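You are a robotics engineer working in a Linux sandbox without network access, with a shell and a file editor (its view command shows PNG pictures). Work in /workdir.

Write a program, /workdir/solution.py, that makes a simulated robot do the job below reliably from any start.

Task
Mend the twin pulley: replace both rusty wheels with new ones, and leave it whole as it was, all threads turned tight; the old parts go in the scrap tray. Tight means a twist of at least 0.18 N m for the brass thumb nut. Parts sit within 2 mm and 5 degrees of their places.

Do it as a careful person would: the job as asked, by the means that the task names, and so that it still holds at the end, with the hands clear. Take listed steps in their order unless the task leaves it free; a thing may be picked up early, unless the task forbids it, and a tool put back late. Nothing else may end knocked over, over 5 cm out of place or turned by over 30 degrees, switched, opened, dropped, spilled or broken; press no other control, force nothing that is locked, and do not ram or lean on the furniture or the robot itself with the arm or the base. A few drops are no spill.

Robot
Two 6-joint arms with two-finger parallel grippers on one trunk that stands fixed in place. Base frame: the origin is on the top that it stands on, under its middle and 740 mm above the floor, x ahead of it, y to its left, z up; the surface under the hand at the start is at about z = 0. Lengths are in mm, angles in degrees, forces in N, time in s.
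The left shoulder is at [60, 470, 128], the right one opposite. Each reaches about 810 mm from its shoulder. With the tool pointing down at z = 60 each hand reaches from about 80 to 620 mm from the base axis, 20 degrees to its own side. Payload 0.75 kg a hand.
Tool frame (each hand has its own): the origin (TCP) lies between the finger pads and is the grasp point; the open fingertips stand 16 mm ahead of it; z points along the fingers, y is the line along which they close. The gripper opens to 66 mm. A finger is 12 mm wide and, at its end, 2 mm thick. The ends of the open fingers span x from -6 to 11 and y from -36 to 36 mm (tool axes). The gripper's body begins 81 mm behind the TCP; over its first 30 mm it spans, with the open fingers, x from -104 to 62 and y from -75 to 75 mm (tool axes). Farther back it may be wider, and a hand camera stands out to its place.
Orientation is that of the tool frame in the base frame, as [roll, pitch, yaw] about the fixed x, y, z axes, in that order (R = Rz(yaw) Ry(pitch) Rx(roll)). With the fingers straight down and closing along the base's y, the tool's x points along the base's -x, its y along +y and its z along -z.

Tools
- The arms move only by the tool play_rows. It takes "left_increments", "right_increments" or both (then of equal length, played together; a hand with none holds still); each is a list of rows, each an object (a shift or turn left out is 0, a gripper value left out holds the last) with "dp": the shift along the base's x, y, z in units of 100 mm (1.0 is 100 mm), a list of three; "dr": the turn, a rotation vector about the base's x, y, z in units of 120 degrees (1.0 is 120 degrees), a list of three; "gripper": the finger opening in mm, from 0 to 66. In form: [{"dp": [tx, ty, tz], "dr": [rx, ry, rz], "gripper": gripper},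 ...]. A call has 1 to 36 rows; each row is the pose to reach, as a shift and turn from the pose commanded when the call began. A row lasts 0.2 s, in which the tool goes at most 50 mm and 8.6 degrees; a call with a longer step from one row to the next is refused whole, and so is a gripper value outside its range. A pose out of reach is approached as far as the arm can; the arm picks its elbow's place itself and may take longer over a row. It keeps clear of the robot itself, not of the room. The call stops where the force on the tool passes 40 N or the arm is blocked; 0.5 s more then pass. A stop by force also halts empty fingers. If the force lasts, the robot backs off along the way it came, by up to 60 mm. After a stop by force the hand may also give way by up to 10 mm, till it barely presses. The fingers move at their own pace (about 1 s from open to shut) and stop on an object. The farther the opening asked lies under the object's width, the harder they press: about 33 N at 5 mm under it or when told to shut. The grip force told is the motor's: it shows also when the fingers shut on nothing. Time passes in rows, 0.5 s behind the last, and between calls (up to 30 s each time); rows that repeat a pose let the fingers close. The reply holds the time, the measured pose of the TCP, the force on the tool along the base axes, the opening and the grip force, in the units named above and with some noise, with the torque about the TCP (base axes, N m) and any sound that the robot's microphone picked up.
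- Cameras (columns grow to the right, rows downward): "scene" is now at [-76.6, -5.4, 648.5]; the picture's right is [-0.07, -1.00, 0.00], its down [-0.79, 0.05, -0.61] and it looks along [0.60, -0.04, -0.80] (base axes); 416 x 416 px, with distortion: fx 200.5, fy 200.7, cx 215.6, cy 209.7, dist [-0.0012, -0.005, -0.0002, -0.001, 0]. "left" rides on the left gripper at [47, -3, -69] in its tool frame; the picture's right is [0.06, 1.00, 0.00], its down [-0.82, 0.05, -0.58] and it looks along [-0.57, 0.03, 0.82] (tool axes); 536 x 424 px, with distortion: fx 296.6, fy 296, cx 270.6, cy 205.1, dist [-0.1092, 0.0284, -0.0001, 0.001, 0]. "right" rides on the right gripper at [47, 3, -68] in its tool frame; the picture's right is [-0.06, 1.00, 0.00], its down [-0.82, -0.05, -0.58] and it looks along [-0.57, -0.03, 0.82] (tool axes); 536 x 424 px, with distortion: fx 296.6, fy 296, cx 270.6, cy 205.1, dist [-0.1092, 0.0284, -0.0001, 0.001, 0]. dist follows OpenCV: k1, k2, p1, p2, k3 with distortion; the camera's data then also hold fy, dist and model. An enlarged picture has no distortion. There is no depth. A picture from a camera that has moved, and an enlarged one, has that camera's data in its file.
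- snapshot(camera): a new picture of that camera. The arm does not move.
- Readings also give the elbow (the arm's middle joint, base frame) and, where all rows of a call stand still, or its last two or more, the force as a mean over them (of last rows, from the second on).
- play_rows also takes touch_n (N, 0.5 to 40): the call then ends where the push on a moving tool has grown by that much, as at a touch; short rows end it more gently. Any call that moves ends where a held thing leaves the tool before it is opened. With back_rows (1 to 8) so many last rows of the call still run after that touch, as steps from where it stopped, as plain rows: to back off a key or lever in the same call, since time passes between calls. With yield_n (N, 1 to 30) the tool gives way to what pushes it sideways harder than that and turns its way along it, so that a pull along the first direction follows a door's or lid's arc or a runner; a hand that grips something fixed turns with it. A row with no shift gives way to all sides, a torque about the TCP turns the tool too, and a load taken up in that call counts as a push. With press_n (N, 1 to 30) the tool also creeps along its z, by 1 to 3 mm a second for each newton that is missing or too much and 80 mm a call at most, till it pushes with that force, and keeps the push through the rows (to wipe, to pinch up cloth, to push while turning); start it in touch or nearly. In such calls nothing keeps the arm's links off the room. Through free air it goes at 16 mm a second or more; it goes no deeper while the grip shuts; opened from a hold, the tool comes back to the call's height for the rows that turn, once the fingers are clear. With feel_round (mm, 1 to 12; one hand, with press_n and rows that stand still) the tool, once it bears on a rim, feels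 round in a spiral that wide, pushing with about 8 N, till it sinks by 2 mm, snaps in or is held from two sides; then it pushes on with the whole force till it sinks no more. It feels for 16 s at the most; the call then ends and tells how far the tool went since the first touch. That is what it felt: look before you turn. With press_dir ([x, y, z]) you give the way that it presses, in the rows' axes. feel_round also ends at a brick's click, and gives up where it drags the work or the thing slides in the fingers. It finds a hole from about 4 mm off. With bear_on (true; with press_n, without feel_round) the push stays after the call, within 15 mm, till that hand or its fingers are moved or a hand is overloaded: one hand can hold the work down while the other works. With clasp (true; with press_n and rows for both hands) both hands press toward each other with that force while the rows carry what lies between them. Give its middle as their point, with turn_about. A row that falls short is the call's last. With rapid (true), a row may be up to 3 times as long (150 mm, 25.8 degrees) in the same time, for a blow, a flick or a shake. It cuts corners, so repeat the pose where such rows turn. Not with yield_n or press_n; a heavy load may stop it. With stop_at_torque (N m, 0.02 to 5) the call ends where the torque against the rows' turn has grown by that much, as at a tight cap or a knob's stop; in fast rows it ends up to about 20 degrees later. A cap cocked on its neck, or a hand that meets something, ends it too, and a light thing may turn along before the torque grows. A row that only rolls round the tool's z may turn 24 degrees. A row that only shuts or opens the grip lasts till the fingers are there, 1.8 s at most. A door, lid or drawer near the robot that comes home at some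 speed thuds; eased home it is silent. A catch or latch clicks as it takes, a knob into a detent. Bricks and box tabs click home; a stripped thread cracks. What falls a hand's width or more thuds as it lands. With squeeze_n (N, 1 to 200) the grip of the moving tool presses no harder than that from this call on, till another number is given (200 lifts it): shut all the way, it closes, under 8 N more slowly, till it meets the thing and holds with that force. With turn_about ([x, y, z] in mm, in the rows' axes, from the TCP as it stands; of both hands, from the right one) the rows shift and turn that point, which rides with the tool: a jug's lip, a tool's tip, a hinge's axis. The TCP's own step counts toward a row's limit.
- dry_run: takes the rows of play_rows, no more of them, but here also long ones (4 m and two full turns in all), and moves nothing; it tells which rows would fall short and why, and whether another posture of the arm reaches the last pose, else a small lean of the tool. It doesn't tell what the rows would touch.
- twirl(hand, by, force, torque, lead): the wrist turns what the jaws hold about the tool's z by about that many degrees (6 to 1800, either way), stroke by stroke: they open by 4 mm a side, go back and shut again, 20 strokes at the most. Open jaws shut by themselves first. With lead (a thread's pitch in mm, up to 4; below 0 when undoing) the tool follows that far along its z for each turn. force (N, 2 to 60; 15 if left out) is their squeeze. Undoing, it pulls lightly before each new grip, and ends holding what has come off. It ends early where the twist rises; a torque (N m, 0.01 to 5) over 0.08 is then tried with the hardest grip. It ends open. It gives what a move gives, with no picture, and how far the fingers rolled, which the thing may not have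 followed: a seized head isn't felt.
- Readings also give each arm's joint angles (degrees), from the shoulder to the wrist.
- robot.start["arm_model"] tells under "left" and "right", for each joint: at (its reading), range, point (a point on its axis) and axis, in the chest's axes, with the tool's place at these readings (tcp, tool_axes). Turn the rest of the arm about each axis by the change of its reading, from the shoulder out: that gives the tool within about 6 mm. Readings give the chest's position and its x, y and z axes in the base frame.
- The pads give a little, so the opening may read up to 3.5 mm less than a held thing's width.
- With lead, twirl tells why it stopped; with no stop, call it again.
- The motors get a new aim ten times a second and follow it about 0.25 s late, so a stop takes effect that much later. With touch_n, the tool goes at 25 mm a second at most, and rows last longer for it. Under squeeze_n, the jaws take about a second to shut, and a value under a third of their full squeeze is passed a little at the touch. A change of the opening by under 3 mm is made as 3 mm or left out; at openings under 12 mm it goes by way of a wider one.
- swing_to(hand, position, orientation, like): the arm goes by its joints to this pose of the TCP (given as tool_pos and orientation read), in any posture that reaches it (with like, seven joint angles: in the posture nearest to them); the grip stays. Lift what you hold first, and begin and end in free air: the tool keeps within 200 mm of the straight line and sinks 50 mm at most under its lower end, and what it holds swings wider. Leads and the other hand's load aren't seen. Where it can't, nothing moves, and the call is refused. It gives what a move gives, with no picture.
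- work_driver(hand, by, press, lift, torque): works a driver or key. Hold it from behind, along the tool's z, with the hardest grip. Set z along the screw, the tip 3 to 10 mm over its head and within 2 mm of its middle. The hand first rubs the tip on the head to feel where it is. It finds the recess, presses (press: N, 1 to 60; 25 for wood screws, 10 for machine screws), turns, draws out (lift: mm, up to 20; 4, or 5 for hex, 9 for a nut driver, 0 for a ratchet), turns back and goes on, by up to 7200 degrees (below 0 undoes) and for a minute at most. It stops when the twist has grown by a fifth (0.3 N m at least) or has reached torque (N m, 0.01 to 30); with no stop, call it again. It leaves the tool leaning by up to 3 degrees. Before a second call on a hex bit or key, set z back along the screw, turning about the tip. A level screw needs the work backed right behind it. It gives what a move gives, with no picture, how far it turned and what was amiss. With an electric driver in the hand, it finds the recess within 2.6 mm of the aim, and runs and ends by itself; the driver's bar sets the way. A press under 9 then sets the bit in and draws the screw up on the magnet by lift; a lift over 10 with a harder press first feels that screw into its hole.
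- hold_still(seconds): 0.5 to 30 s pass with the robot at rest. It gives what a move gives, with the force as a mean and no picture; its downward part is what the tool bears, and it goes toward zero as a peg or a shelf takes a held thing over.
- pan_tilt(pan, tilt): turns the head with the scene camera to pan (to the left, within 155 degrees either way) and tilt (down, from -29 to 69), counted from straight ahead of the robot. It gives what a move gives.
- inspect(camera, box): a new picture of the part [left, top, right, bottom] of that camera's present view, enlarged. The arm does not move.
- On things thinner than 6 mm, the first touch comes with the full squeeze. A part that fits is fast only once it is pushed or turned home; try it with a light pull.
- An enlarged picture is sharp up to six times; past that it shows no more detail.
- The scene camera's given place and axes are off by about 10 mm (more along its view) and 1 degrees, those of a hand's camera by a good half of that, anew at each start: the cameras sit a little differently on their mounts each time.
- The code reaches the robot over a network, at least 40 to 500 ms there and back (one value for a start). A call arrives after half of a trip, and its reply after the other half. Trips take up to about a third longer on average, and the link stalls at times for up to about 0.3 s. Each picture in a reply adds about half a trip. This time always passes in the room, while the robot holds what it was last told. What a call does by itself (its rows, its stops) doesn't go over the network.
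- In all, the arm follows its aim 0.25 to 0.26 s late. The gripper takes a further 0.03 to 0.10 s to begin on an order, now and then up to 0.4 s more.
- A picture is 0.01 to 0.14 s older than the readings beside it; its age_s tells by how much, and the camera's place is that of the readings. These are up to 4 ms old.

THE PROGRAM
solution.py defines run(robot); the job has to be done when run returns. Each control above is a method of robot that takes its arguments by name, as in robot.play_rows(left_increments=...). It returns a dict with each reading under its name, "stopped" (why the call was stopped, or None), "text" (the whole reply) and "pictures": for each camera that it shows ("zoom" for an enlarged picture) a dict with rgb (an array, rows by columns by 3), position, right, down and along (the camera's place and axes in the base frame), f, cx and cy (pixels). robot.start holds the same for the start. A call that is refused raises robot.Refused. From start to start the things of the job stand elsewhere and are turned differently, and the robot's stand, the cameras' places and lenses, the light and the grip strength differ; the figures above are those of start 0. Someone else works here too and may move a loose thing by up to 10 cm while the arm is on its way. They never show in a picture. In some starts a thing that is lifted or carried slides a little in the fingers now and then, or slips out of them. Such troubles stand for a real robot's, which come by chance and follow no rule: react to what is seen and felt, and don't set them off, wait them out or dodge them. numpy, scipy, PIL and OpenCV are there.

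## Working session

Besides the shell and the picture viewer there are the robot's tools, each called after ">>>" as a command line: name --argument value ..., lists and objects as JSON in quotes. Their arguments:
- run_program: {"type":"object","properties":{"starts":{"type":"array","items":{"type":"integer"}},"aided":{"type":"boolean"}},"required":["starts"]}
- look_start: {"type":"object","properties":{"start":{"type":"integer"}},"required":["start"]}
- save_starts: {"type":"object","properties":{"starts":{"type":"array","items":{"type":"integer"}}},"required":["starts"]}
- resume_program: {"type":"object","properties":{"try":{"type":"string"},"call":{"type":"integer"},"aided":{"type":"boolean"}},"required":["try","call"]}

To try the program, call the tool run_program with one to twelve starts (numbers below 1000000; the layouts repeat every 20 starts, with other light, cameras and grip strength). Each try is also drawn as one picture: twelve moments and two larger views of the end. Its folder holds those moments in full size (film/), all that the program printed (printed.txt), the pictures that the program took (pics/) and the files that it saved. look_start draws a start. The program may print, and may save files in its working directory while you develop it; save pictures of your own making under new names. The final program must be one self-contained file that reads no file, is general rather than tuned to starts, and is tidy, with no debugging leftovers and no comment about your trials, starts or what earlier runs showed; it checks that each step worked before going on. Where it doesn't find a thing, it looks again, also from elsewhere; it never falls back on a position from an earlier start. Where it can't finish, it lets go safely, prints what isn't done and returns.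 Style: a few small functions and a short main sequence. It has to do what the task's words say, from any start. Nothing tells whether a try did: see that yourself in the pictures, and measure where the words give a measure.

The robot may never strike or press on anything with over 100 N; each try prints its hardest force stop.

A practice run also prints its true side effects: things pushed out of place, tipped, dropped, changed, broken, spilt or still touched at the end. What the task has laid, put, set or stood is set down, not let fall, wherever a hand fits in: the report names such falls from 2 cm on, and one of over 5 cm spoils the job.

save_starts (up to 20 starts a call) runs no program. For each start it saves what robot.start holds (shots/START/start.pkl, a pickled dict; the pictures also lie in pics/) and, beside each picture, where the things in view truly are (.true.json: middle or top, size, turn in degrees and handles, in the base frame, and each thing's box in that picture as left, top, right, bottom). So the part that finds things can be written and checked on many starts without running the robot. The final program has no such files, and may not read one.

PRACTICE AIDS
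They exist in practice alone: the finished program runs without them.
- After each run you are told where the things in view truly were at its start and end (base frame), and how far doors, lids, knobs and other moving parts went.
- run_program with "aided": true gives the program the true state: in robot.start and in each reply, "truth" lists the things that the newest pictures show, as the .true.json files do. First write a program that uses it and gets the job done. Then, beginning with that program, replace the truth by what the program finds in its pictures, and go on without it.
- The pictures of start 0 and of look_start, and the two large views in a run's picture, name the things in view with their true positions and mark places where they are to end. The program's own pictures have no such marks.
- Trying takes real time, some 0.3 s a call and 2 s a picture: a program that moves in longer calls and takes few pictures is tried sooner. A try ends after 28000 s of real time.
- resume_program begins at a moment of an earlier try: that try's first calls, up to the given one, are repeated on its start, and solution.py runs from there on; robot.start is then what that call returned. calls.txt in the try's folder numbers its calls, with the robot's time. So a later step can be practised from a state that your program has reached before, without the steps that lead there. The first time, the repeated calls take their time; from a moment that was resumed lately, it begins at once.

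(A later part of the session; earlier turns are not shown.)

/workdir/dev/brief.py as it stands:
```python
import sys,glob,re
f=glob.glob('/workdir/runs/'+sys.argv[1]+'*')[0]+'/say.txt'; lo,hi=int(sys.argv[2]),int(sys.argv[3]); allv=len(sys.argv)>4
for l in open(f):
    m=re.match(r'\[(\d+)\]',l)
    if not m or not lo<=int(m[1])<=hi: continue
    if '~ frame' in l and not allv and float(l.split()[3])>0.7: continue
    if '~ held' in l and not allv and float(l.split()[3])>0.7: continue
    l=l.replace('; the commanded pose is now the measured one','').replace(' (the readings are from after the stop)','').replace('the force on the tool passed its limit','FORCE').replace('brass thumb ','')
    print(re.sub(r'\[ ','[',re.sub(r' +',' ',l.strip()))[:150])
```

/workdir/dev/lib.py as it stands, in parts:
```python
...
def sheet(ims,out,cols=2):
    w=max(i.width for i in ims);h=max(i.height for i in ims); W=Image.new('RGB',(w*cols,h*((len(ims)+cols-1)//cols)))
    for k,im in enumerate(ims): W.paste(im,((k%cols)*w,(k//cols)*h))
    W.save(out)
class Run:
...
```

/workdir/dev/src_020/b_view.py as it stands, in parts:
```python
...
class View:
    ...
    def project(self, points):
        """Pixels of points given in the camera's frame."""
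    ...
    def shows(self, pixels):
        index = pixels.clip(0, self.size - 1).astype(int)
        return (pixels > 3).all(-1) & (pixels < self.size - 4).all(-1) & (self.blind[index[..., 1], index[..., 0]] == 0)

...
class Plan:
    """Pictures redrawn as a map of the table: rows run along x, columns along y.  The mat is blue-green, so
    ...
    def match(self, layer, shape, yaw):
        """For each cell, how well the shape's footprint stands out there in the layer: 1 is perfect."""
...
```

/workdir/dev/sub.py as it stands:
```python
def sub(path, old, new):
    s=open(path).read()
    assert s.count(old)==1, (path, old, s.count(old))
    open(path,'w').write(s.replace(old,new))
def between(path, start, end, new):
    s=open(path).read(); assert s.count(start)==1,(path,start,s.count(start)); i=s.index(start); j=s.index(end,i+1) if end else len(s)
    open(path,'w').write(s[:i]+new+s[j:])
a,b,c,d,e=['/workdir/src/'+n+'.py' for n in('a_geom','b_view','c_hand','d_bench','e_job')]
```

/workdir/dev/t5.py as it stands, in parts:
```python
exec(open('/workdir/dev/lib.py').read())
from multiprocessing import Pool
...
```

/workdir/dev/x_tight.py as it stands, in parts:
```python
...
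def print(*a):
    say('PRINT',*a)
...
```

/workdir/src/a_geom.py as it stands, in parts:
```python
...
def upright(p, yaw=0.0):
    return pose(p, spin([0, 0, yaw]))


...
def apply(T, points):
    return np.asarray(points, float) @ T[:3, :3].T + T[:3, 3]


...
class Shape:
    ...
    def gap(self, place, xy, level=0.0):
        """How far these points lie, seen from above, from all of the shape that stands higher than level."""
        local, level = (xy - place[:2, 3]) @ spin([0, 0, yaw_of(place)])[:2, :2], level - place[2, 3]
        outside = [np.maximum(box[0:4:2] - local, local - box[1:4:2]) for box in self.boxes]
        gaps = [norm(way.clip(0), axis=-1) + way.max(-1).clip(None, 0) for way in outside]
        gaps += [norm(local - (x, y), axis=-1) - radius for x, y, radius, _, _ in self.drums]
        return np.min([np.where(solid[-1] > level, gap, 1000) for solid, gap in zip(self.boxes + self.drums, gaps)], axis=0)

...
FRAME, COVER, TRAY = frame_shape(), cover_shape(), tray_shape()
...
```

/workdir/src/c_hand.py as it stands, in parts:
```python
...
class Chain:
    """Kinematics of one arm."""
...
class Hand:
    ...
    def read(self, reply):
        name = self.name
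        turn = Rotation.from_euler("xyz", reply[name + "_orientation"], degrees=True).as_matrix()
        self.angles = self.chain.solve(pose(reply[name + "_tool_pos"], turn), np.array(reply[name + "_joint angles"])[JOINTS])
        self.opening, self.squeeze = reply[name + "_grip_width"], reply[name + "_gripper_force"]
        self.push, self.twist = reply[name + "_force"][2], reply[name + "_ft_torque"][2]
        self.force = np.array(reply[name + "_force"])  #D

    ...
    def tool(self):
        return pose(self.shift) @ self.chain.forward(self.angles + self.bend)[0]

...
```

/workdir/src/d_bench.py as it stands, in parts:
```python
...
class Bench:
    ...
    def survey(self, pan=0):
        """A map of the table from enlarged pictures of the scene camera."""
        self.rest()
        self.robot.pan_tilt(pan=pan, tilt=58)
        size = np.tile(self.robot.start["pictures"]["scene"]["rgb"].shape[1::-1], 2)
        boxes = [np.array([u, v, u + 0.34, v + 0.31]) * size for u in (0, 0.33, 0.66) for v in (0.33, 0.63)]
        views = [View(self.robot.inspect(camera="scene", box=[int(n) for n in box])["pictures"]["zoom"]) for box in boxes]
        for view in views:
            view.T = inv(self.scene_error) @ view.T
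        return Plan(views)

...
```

View /workdir/dev/m.png

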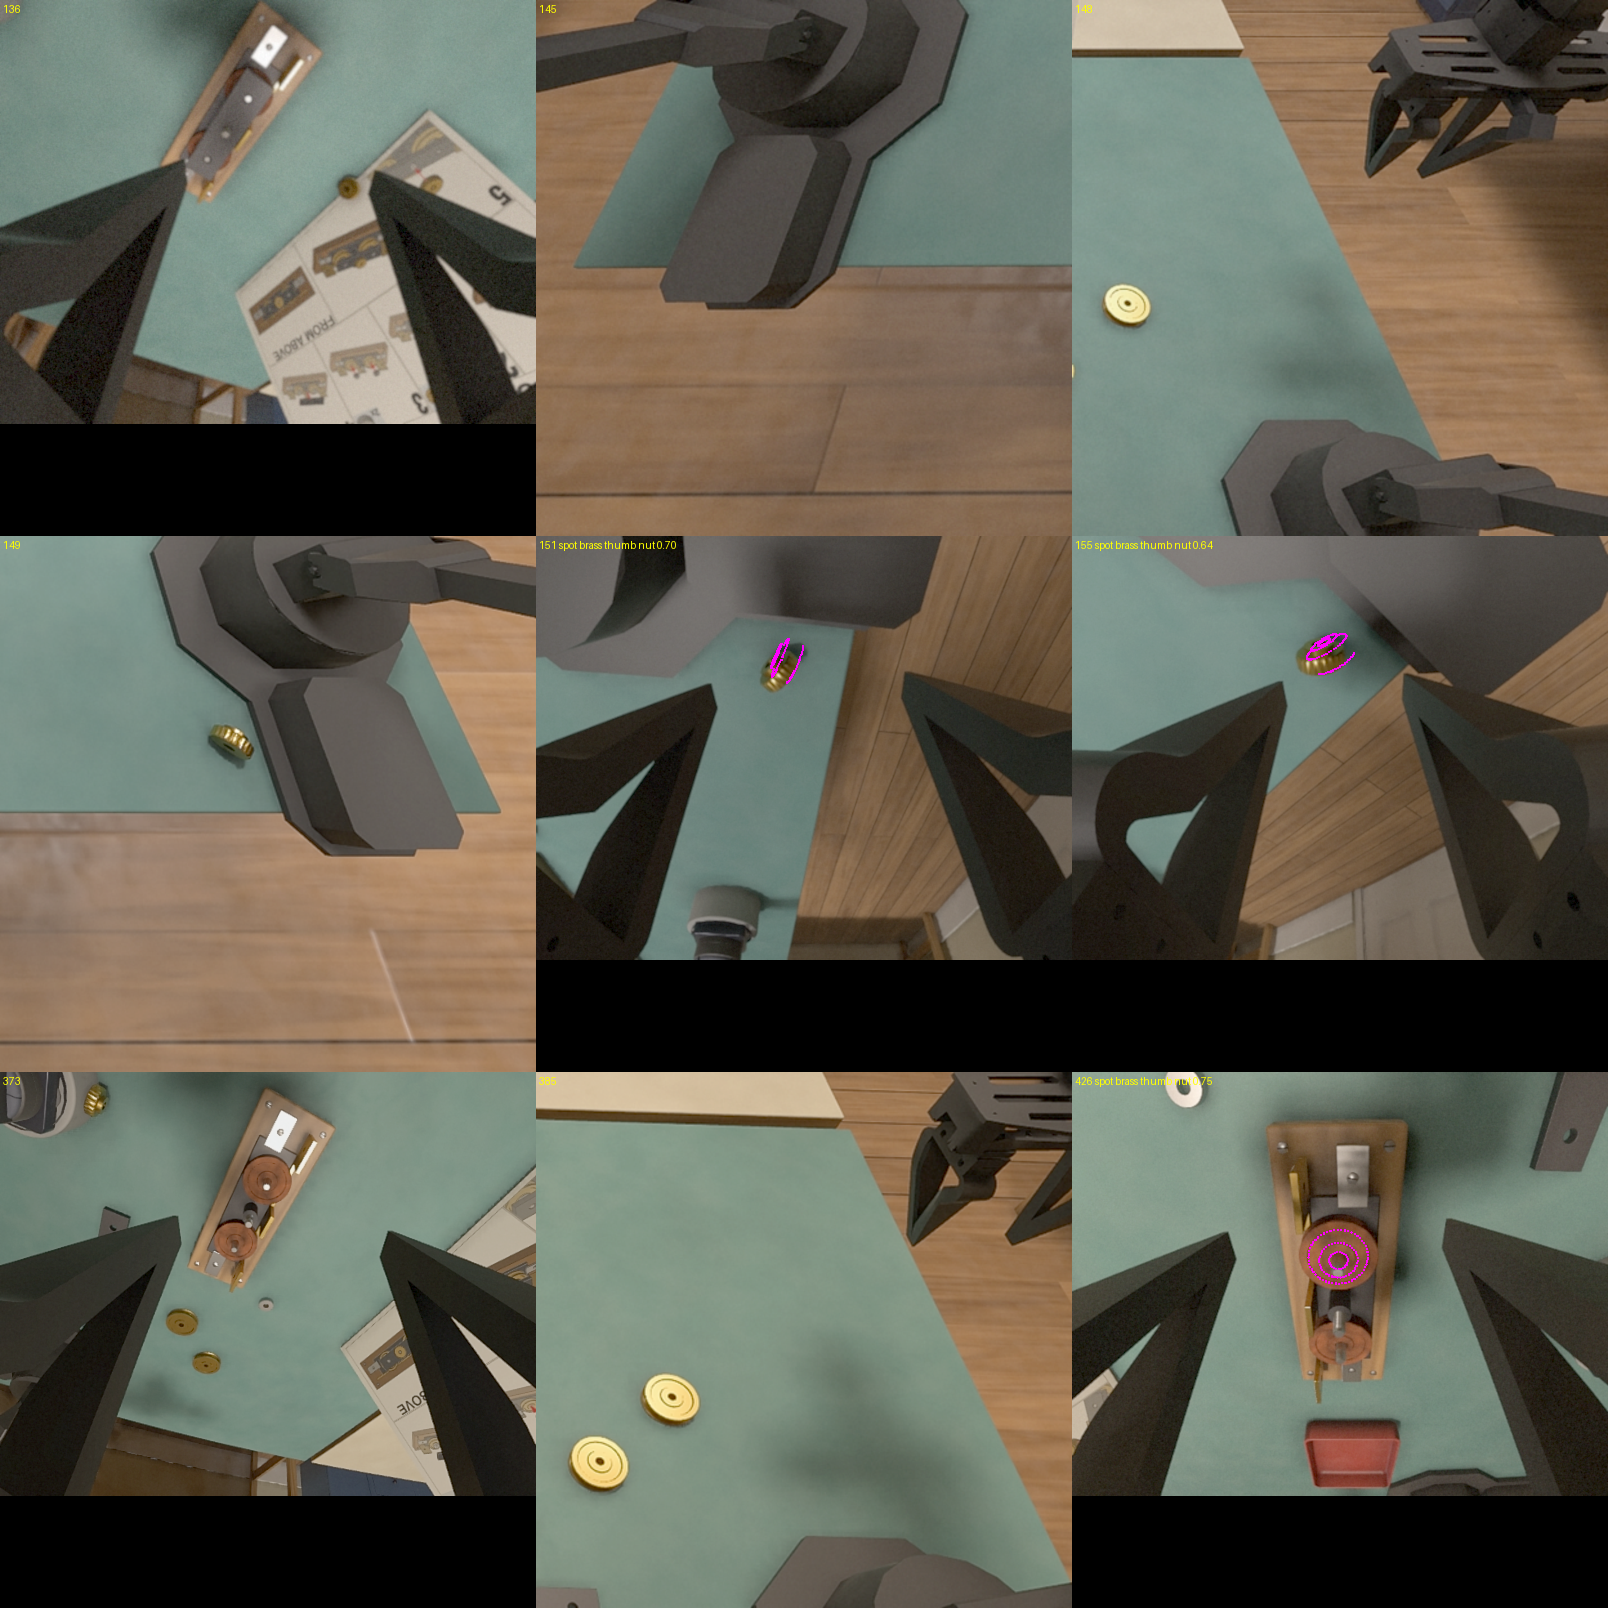

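```bash
cd /workdir && python3 dev/brief.py 021_start160 498 560 | cut -c1-135 | head -42; echo; python3 dev/brief.py 021_start164 596 760 | cut -c1-135| head -40
```

```text
[503] ~ spot rusty wheel 0.77 [7.9 4.1 13.3] [-18.8 -6.7 0. ]
[503] seen [251.9 286.6 13.3] 19.99 []
[505] ~ spot rusty wheel 0.79 [-1.6 -0.8 -2.9] [-3.7 6.5 0. ]
[505] seen [253.7 285.3 10.7] 22.51 []
[507] ~ spot rusty wheel 0.75 [-0.5 -0.4 1.7] [-1.5 1.5 0. ]
[507] seen [253.4 284.8 12.4] 24.05 []
[510] ~ spot rusty wheel 0.84 [-1.1 -0.1 0.9] [4.4 3.7 -0. ]
[510] seen [253.2 283.7 13.3] 20.19 []
[511] line [0.4 -1.9] 7.44 0.56
[512] line [-0.3 -1.6] 6.64 0.84
[517] take rusty wheel 51.80 [1.1 -0.1 16.3] [-0.9 0.8 1.8]
[520] ~ held 0.44 [-1.6 -0.7 -0.3] [0.1 3.3 0. ]
[523] felt 26.18 [-1.7 4.9 16.4]
[524] set down rusty wheel [159.9 143.7 14.3] 0.11 0.00 17.91 [0.2 4.7 13.2]
[530] felt 26.93 [-4.5 2. 10.5]
[531] set down rusty wheel [414.4 212.6 17. ] 2.06 0.00 22.84 [-3.8 2.8 7.8]
[534] ~ held 0.69 [0.2 0. -0.6] [0.3 -2.5 0. ]
[535] stopped stopped in row 7 (left hand): FORCE at 42 N []
[536] PRINT the rusty wheel slipped in the left hand
[542] felt 0.80 [3.5 3.2 -4.1]
[544] PRINT the rusty wheel slipped in the left hand
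[547] ~ spot rusty wheel 0.64 [2.6 -0.1 12.2] [-16.1 -5.6 0.1]
[547] seen [76.1 161.6 12.2] 17.07 []
[549] ~ spot rusty wheel 0.83 [0.2 -1.3 -0.8] [-0.9 0.4 -0. ]
[549] seen [75.1 160.4 11.8] 17.82 []
[551] ~ spot rusty wheel 0.85 [-0.8 -0.9 -1.4] [-0. 1.7 -0. ]
[551] seen [73.7 160.1 10.7] 17.44 []
[554] ~ spot rusty wheel 0.80 [0.3 1.1 2.2] [-0.4 -1.1 -0. ]
[554] seen [75.1 161.1 12.5] 18.08 []
[555] stopped stopped in row 4 (left hand): FORCE at 42 N []
[555] PRINT the left arm was stopped in row 4 (left hand): FORCE at 42 N
[558] ~ spot rusty wheel 0.88 [0.8 -0.9 -0.8] [-0.4 -2.1 0. ]
[558] seen [74.9 159.7 12. ] 19.06 []
[560] ~ spot rusty wheel 0.86 [-0.3 0.1 -0.2] [0.7 0.8 -0. ]
[560] seen [74.7 159.9 11.8] 18.11 []

[601] ~ spot rusty wheel 0.90 [-23.5 6.3 8. ] [-0.6 2.3 0. ]
[601] seen [311.5 219.6 8. ] 2.38 [([405.0, -347.0, 6.0], 0), ([141.0, -304.0, 6.0], 0), ([340.0, 10.0, 34.0], 0), ([315.0, 226.0, 10.0
[603] ~ spot rusty wheel 0.88 [0.4 1.3 -3.8] [4.9 0.8 0. ]
[603] seen [312.9 219. 4.2] 4.98 [([405.0, -347.0, 6.0], 0), ([141.0, -304.0, 6.0], 0), ([340.0, 10.0, 34.0], 0), ([315.0, 226.0, 10.0]
[605] ~ spot rusty wheel 0.85 [0.2 0.9 -0.5] [6. -1. -0.]
[605] seen [313.3 218.8 3.7] 6.06 [([405.0, -347.0, 6.0], 0), ([141.0, -304.0, 6.0], 0), ([340.0, 10.0, 34.0], 0), ([315.0, 226.0, 10.0
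[608] ~ spot rusty wheel 0.87 [1. -2.4 4. ] [-5.7 2. -0. ]
[608] seen [310.6 217.6 7.4] 1.07 [([405.0, -347.0, 6.0], 0), ([141.0, -304.0, 6.0], 0), ([340.0, 10.0, 34.0], 0), ([315.0, 226.0, 10.0
[609] line [-1.7 -0.7] 20.81 0.53
[610] line [-1.8 7.3] 19.41 1.37
[611] stopped stopped in row 2 (left hand): FORCE at 41 N []
[611] PRINT the left arm was stopped in row 2 (left hand): FORCE at 41 N
[614] ~ spot rusty wheel 0.86 [6.7 5. -2.7] [2.2 0.3 0. ]
[614] seen [316. 211.2 4.7] 2.24 [([405.0, -347.0, 6.0], 0), ([141.0, -304.0, 6.0], 0), ([340.0, 10.0, 34.0], 0), ([318.0, 218.0, 10.0]
[616] ~ spot rusty wheel 0.83 [-0.1 1.6 -1.6] [6.4 -0.2 -0. ]
[616] seen [317.4 211.4 3.1] 6.38 [([405.0, -347.0, 6.0], 0), ([141.0, -304.0, 6.0], 0), ([340.0, 10.0, 34.0], 0), ([318.0, 218.0, 10.0
[619] ~ spot rusty wheel 0.85 [1.5 -2.8 4.3] [-6.4 0.3 -0. ]
[619] seen [314.3 209.6 7.1] 0.10 [([405.0, -347.0, 6.0], 0), ([141.0, -304.0, 6.0], 0), ([340.0, 10.0, 34.0], 0), ([318.0, 218.0, 10.0
[620] line [-0.9 0.4] 8.85 0.54
[624] take rusty wheel 50.80 [1.6 -0.7 17.3] [0.6 0.3 4.5]
[627] ~ held 0.69 [-0.2 1.4 0.5] [0.1 -0.6 0. ]
[627] ~ spot scrap tray loose nothing
[644] PRINT the scrap tray is nowhere to be seen
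[649] felt 28.35 [-2.1 3.5 18.9]
[650] set down rusty wheel [251.7 119.8 16.5] 0.00 0.00 2.52 [-1.8 3.3 13.9]
[657] felt 20.47 [-5.2 4. 8.8]
[658] set down rusty wheel [422.9 130.5 8.6] 0.07 0.00 4.76 [-2.4 -0.1 1.9]
[662] ~ spot rusty wheel 0.80 [0. 2.7 5.8] [0.2 0.2 0. ]
[665] ~ spot rusty wheel 0.77 [0.4 -1.5 0.6] [0.3 0.5 -0. ]
[666] line [0.9 -2.4] 7.72 0.57
[667] line [1.4 0.1] 5.69 1.16
[670] take rusty wheel 50.80 [5.1 0.9 18.3] [0.2 -0.3 3.2]
[673] ~ held 0.70 [0.1 1.5 0.8] [0. -0.5 0. ]
[673] ~ spot scrap tray loose nothing
[675] ~ held 0.70 [-0.2 -0. 0.3] [0.1 0.3 -0. ]
[690] PRINT the scrap tray is nowhere to be seen
[696] felt 19.81 [-3.4 5.3 10.5]
[697] set down rusty wheel [420.9 131.3 7.9] 0.00 0.00 2.10 [-2.7 3. 4.3]
[701] ~ spot rusty wheel 0.84 [-0.3 1.4 5.1] [-0.1 -0. -0. ]
[704] ~ spot rusty wheel 0.85 [-0.2 -0.9 1.7] [0.3 0.7 0. ]
```

```bash
cd /workdir && python3 dev/brief.py 021_start160 333 392 | cut -c1-135 | head -42; echo; python3 dev/brief.py 021_start164 302 345 | cut -c1-135| head -30; grep -h ' take ' runs/01[89]*/say.txt runs/02*/say.txt | python3 -c "
import sys,re,collections,numpy as np
D=collections.defaultdict(list)
for l in sys.stdin:
    m=re.match(r'\[\d+\] take ([a-z ]+) ([\d.]+)',l); D[m[1][-5:]].append(float(m[2]))
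for k,v in D.items(): v=np.sort(v); print(k,len(v),v[:8],v[-12:])"
```

```text
[336] ~ spot steel collar 1.00 [0.1 0.9 41. ] [-1.9 17.5 -0.1]
[336] seen [294.2 -96.2 41. ] 17.57 []
[338] ~ spot steel collar 0.96 [-0. 0.1 0.3] [-10.7 -0.1 0. ]
[338] seen [294.3 -96.3 41.2] 21.40 []
[340] ~ spot steel collar 0.90 [-0.4 -1. 2.9] [-1.3 1.5 -0. ]
[340] seen [293.7 -96.6 44.3] 23.38 []
[343] ~ spot steel collar 0.87 [0. 0.1 0.8] [1.8 -0.6 -0. ]
[343] seen [293.9 -97. 44.9] 21.91 []
[344] line [0.9 2.1] 11.47 1.06
[345] line [0.7 2.1] 11.47 1.02
[346] line [0.5 2.1] 11.37 0.79
[347] line [0.3 2. ] 11.27 0.78
[348] stopped stopped in row 2 (right hand): FORCE at 42 N []
[348] PRINT the right arm was stopped in row 2 (right hand): FORCE at 42 N
[351] ~ spot steel collar 1.00 [0.4 0.1 -2.3] [-3.1 -0.1 -0. ]
[351] seen [293.7 -96.5 42.7] 23.66 []
[358] felt 3.87 [-0.7 -1.6 8.3]
[359] draw [-1. -0.3] [293.3 -98.5 64.8] [294. -98.1 72.2] [-1.1 -1.2 5.2]
[360] drawn [290.1 -99.6 65.3] [-0.3 -2. 2.7] []
[361] drawn [286.3 -99.6 65.4] [3.1 0.9 4. ] []
[362] drawn [279.9 -101.5 66. ] [1.5 0.7 7. ] []
[363] drawn [274.4 -102.7 66.2] [2.5 0.7 9.2] []
[364] drawn [265.9 -104.7 64.9] [-0.4 0.1 -0.1] []
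[367] ~ spot steel collar 0.94 [-18.2 14.7 37.4] [-1.3 1.1 0. ]
[367] seen [286.9 -97.7 37.4] 1.70 []
[369] ~ spot steel collar 0.90 [3.7 1.6 5.6] [-1.3 -6. -0. ]
[369] seen [286.4 -101.8 42.9] 6.10 []
[371] ~ spot steel collar 0.93 [0.3 0.4 -0. ] [0.1 0.5 -0. ]
[371] seen [286.7 -102.3 42.9] 5.61 []
[374] ~ spot steel collar 0.84 [-0.1 0.5 -0.2] [2.1 1.5 0. ]
[374] seen [287.2 -102.5 42.7] 4.12 []
[375] line [0.2 0.7] 8.85 0.49
[379] take steel collar 20.50 [5.9 -0.2 16.6] [0. 0.7 3. ]
[388] felt 13.23 [-0.9 -1.9 6.6]
[389] set down steel collar [204.9 -263.1 1.2] 0.00 0.00 4.82 [-1.7 -0.6 3.8]

[305] ~ spot steel collar lost nothing
[309] ~ spot steel collar 0.68 [-10.1 0. 11.7] [-125.2 5.5 124.2]
[309] seen [252.1 -76.9 11.7] 90.47 [([353.0, -126.0, 31.0], 90)]
[311] ~ spot steel collar 0.57 [-0.4 -0.6 0.3] [5.6 0.2 0. ]
[311] seen [252.8 -76.6 12. ] 90.62 [([353.0, -126.0, 31.0], 90)]
[313] ~ spot steel collar 0.70 [-0. 0.5 8.4] [-3.1 0.6 -0. ]
[313] seen [253.9 -68.3 12. ] 91.23 [([353.0, -126.0, 31.0], 90)]
[316] ~ spot steel collar fallen nothing []
[316] PRINT the steel collar is no longer under the hand
[319] ~ spot steel collar 0.65 [-37.7 0.3 -24.2] [130.6 1. -123.2]
[319] seen [250.3 -91.5 50.2] 2.27 [([353.0, -126.0, 31.0], 90)]
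[321] ~ spot steel collar 0.74 [0.5 -3.5 -4.2] [0.6 -0.1 0. ]
[321] seen [246.8 -91.6 46. ] 0.56 [([353.0, -126.0, 31.0], 90)]
[323] ~ spot steel collar 0.70 [-0.1 -1. -0.9] [0.7 0.9 -0. ]
[323] seen [245.8 -91.3 45. ] 1.08 [([353.0, -126.0, 31.0], 90)]
[326] ~ spot steel collar 0.68 [-1.4 -0.6 -5.3] [0.6 5.5 0. ]
[326] seen [245.4 -90. 39.8] 5.49 [([353.0, -126.0, 31.0], 90)]
[327] line [-0.7 0.1] 7.43 0.24
[330] take steel collar 0.00 [0.2 1. 16.3] [-1.1 -1. 0.9]
[331] PRINT the right hand missed the steel collar
[334] ~ spot steel collar 0.67 [4.5 1.3 10. ] [0.3 -3.5 0.1]
[334] seen [245.8 -95.5 49.3] 2.16 [([353.0, -126.0, 31.0], 90)]
[336] ~ spot steel collar 0.67 [-3.9 -0.5 -4. ] [0.7 1.1 -0. ]
[336] seen [245.8 -91.7 45.3] 1.29 [([353.0, -126.0, 31.0], 90)]
[338] ~ spot steel collar 0.67 [-0.9 -0.2 -0.3] [1.3 0.4 -0. ]
[338] seen [245.6 -90.8 45. ] 1.33 [([353.0, -126.0, 31.0], 90)]
[341] ~ spot steel collar 0.68 [-0.9 0.4 -4.7] [1.9 6. -0. ]
[341] seen [246.1 -90. 40.3] 6.31 [([353.0, -126.0, 31.0], 90)]
[342] line [1.1 1.1] 7.24 0.08
b nut 631 [0. 0. 0. 0. 0. 0. 0. 0.] [29.1 29.1 29.1 29.1 29.1 29.1 29.1 29.1 29.2 30.7 32.5 34.6]
plate 83 [ 0.  32.4 32.4 32.4 32.5 32.5 32.5 32.5] [32.8 32.8 32.8 32.8 32.8 32.8 32.8 32.8 32.8 32.9 33.1 33.3]
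ollar 183 [0. 0. 0. 0. 0. 0. 0. 0.] [20.9 20.9 20.9 20.9 20.9 20.9 21.  21.  21.  21.  21.  21.4]
wheel 215 [47.6 47.7 47.7 47.7 47.8 47.8 47.8 47.8] [50.2 50.2 50.2 50.4 50.8 50.8 50.8 50.8 50.8 50.8 50.8 51.8]
```

```bash
cd /workdir && python3 - <<'E'
exec(open('dev/sub.py').read())
between(b,'''        self.seen, warmth = np.zeros''','''    @classmethod''','''        self.seen, self.colour = np.zeros(self.GRID.shape[:2], bool), np.zeros((*self.GRID.shape[:2], 3), np.float32)
        for view in views:
            points = apply(inv(view.T), np.insert(self.GRID, 2, level, axis=-1))
            pixels = view.project(points)
            seen = view.shows(pixels) & (points[..., 2] > 10)
            colour = cv2.remap(cv2.GaussianBlur(view.rgb, (0, 0), 1.0) + 6, pixels.astype(np.float32), None, cv2.INTER_LINEAR)
            self.colour[seen] = np.log(colour[seen])
            self.seen |= seen
        self.seen &= (self.GRID[..., 0] > 55) | (abs(self.GRID[..., 1]) > 65)
        warmth = self.colour[..., 0] - self.colour[..., 1]
        warmth -= np.percentile(warmth[self.seen], 25)
        self.filled = ((warmth - 0.09) / 0.12).clip(0, 1) * self.seen
        self.red = ((warmth - 0.7) / 0.2).clip(0, 1) * self.seen

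    def novelty(self, earlier):
        """For each cell, how much of something small lies there that an earlier map from the same camera lacks."""
        near = np.ones((3, 3), np.uint8)
        colour = self.colour - np.median((self.colour - earlier.colour)[self.seen], axis=0)
        change = np.maximum(colour - cv2.dilate(earlier.colour, near), cv2.erode(earlier.colour, near) - colour).max(-1)
        new = ((change - 0.06) / 0.1).clip(0, 1) * self.filled * earlier.seen
        return cv2.GaussianBlur(new, (0, 0), 2.5) - cv2.GaussianBlur(new, (0, 0), 10)

''')
E
cat > dev/t10.py <<'E'
exec(open('/workdir/dev/lib.py').read())
np.set_printoptions(precision=0)
ims=[]
for arg in sys.argv[1:]:
    run,lo=arg.split(':'); R=Run(run); lo=int(lo)
    S=[i+1 for i,(n,k,r) in enumerate(R.log) if n=='pan_tilt' and k['pan']==0]
    first,now=S[1],[s for s in S if s>lo][0]
    A,B=(Plan([R.view(s+k) for k in range(1,7)]) for s in (first,now))
    N=B.novelty(A); M=N.copy(); out=[]
    for _ in range(6):
        c=np.unravel_index(M.argmax(),M.shape); out.append(f'{Plan.GRID[c]}:{M[c]:.2f}'); M[norm(Plan.GRID-Plan.GRID[c],axis=-1)<45]=0
    print(arg,' '.join(out))
    im=np.hstack([np.exp(B.colour).clip(0,255),np.repeat((N*400).clip(0,255)[...,None],3,-1)])[::-1,::-1]
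    ims.append(Image.fromarray(im.astype(np.uint8)))
sheet(ims,'/workdir/dev/m.png',2)
E
python3 dev/t10.py 020_start141:190 020_start141:526 021_start161:132 021_start167:137 021_start162:367 021_start164:474 021_start166:180 020_start144:251
```

```text
020_start141:190 [198. 138.]:0.77 [ 84. 129.]:0.64 [ 87. 225.]:0.63 [ 363. -129.]:0.62 [135. 549.]:0.61 [543. 639.]:0.55
020_start141:526 [198. 138.]:0.77 [ 84. 129.]:0.64 [ 87. 225.]:0.62 [132. 552.]:0.57 [297. -42.]:0.55 [297.  60.]:0.55
021_start161:132 [483.  39.]:0.73 [330.  33.]:0.64 [ 522. -651.]:0.53 [ 648. -720.]:0.52 [ 612. -693.]:0.40 [ 564. -669.]:0.39
021_start167:137 [ -54. -378.]:0.67 [162. 501.]:0.67 [330.  33.]:0.63 [141. 585.]:0.63 [111. 639.]:0.27 [ 75. 594.]:0.24
021_start162:367 [ 318. -156.]:0.64 [  90. -117.]:0.64 [  87. -210.]:0.62 [ 159. -174.]:0.60 [264.  33.]:0.54 [249. -78.]:0.54
021_start164:474 [ 306. -288.]:0.65 [ 309. -198.]:0.65 [ 15. 339.]:0.63 [ 237. -195.]:0.62 [ 306. -243.]:0.56 [366.  27.]:0.55
021_start166:180 [228. 117.]:0.76 [162. 162.]:0.64 [162. 255.]:0.64 [114. 519.]:0.58 [138. 462.]:0.57 [342.   3.]:0.55
020_start144:251 [ 255. -147.]:0.77 [ 318. -315.]:0.66 [ 318. -219.]:0.65 [ 315. -486.]:0.64 [ 318. -270.]:0.55 [ 378. -102.]:0.53
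```

View /workdir/dev/m.png

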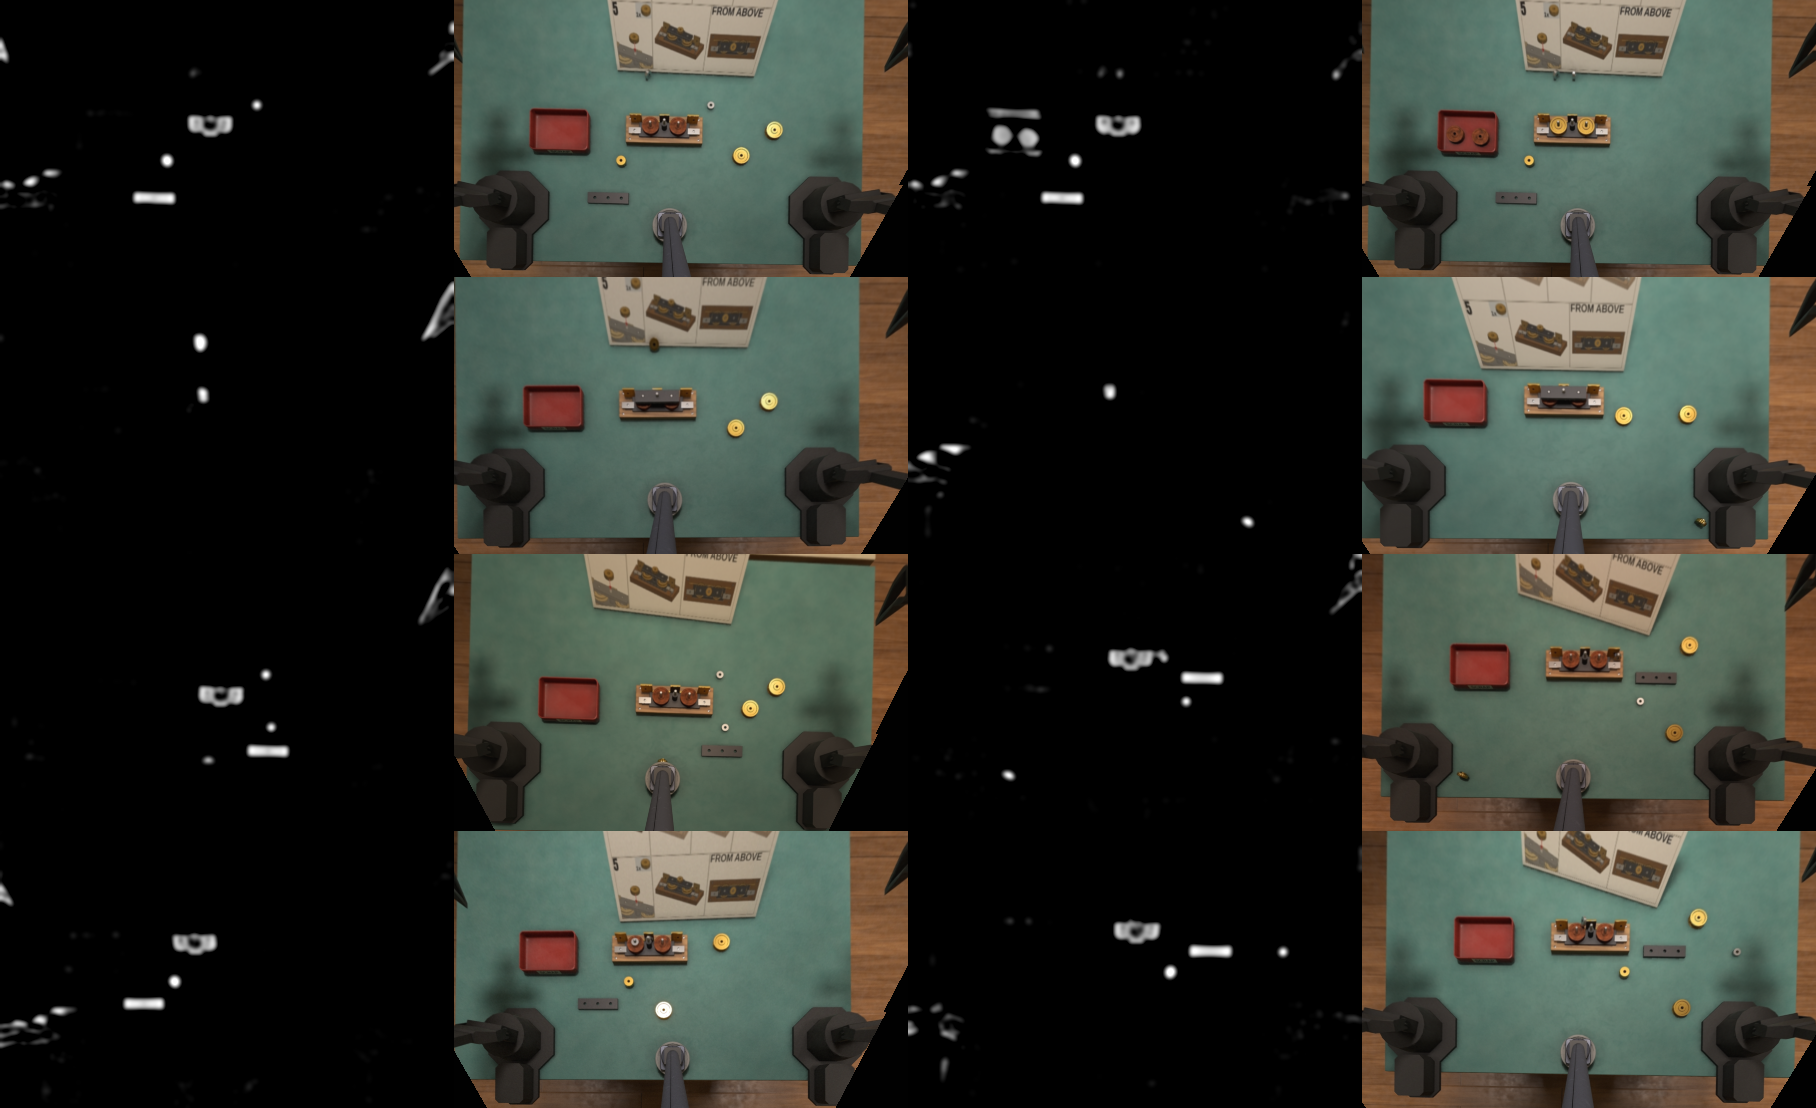

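```bash
cd /workdir && python3 - <<'E'
exec(open('dev/sub.py').read())
sub(b,"clip(0, 1) * self.filled * earlier.seen","clip(0, 1) * self.seen * earlier.seen")
sub(b,"how much of something small lies there that an earlier map from the same camera lacks","how much a small patch round it differs from an earlier map by the same camera")
E
python3 - <<'E'
exec(open('/workdir/dev/lib.py').read())
np.set_printoptions(precision=0)
for arg in '020_start141:190 020_start141:526 021_start161:132 021_start167:137 021_start162:367 021_start164:474 021_start166:180 020_start144:251 020_start149:197 020_start140:150 018_start131:430'.split():
    run,lo=arg.split(':'); R=Run(run); lo=int(lo)
    S=[i+1 for i,(n,k,r) in enumerate(R.log) if n=='pan_tilt' and k['pan']==0]
    first,now=S[1],[s for s in S if s>lo][0]
    A,B=(Plan([R.view(s+k) for k in range(1,7)]) for s in (first,now))
    T=[t for t in R.start['truth'] if 'centre' in t]
    for t in T:
        if 'nut' in t['name']: A.seen&=FRAME.gap(upright((*t['centre'][:2],0)),Plan.GRID)>25
        if 'new' in t['name']: A.seen&=norm(Plan.GRID-t['centre'][:2],axis=-1)>50
        if 'tray' in t['name']: A.seen&=TRAY.gap(upright((*t['centre'][:2],0),90),Plan.GRID)>25
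    N=B.novelty(A)*(abs(Plan.GRID[...,1])<440); M=N.copy(); out=[]
    for _ in range(8):
        c=np.unravel_index(M.argmax(),M.shape); out.append(f'{Plan.GRID[c]}:{M[c]:.2f}'); M[norm(Plan.GRID-Plan.GRID[c],axis=-1)<45]=0
    print(arg,' '.join(out).replace('.]',']').replace('. ',' '))
ch=Chain(R.start,'left'); print(ch.points,ch.tool[:3,3],ch.range)
E
```

```text
020_start141:190 [195 138]:0.76 [ 360 -129]:0.74 [447  57]:0.66 [ 81 126]:0.61 [ 84 225]:0.61 [192 438]:0.50 [ 84 171]:0.48 [-114  429]:0.01
020_start141:526 [195 138]:0.76 [447  57]:0.65 [ 81 126]:0.61 [ 84 225]:0.61 [444   3]:0.55 [ 84 171]:0.48 [192 438]:0.47 [ 180 -438]:0.29
021_start161:132 [468  39]:0.69 [234 438]:0.06 [513  42]:0.03 [-114 -438]:0.01 [   9 -432]:0.01 [-150   72]:0.01 [  42 -399]:0.00 [-24 414]:0.00
021_start167:137 [ -60 -372]:0.76 [189 438]:0.52 [357  36]:0.00 [   6 -438]:0.00 [  0 417]:0.00 [-57 438]:0.00 [-150 -720]:0.00 [-150 -720]:0.00
021_start162:367 [ 315 -156]:0.72 [ 156 -171]:0.67 [  87 -111]:0.61 [  84 -210]:0.61 [  84 -156]:0.48 [60 15]:0.44 [246 438]:0.37 [ -12 -423]:0.01
021_start164:474 [ 12 333]:0.75 [ 234 -192]:0.69 [ 306 -291]:0.59 [ 306 -189]:0.58 [ 309 -246]:0.45 [ 630 -237]:0.03 [ 21 438]:0.02 [ -60 -132]:0.02
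021_start166:180 [225 114]:0.75 [159 255]:0.62 [156 159]:0.61 [231 432]:0.56 [180 393]:0.54 [159 204]:0.50 [168 438]:0.35 [ -87 -108]:0.07
020_start144:251 [ 252 -144]:0.74 [ 318 -213]:0.58 [ 315 -315]:0.58 [222 438]:0.53 [ 321 -258]:0.44 [411 -24]:0.44 [-78 -90]:0.05 [ 201 -438]:0.04
020_start149:197 [ 240 -141]:0.74 [ 228 -213]:0.71 [ 120 -114]:0.61 [ 120 -216]:0.60 [ 123 -171]:0.47 [183 438]:0.38 [-108   78]:0.02 [ 24 414]:0.01
020_start140:150 [ 204 -156]:0.76 [ 381 -207]:0.64 [357 -99]:0.23 [ 357 -144]:0.15 [357 -54]:0.12 [ 336 -219]:0.03 [ 27 429]:0.02 [-69 429]:0.02
018_start131:430 [318 315]:0.32 [318 270]:0.18 [ 234 -438]:0.12 [  39 -414]:0.02 [-84 438]:0.01 [ -6 411]:0.01 [ 234 -393]:0.01 [ -30 -432]:0.01
[[ 60. 470.  80.]
 [ 60. 470. 128.]
 [105. 470. 431.]
 [302. 469. 466.]
 [400. 469. 483.]
 [398. 469. 378.]] [396. 470. 283.] [[-175.  175.]
 [-104.   70.]
 [   2.  178.]
 [-175.  175.]
 [-105.  126.]
 [ -inf   inf]]
```

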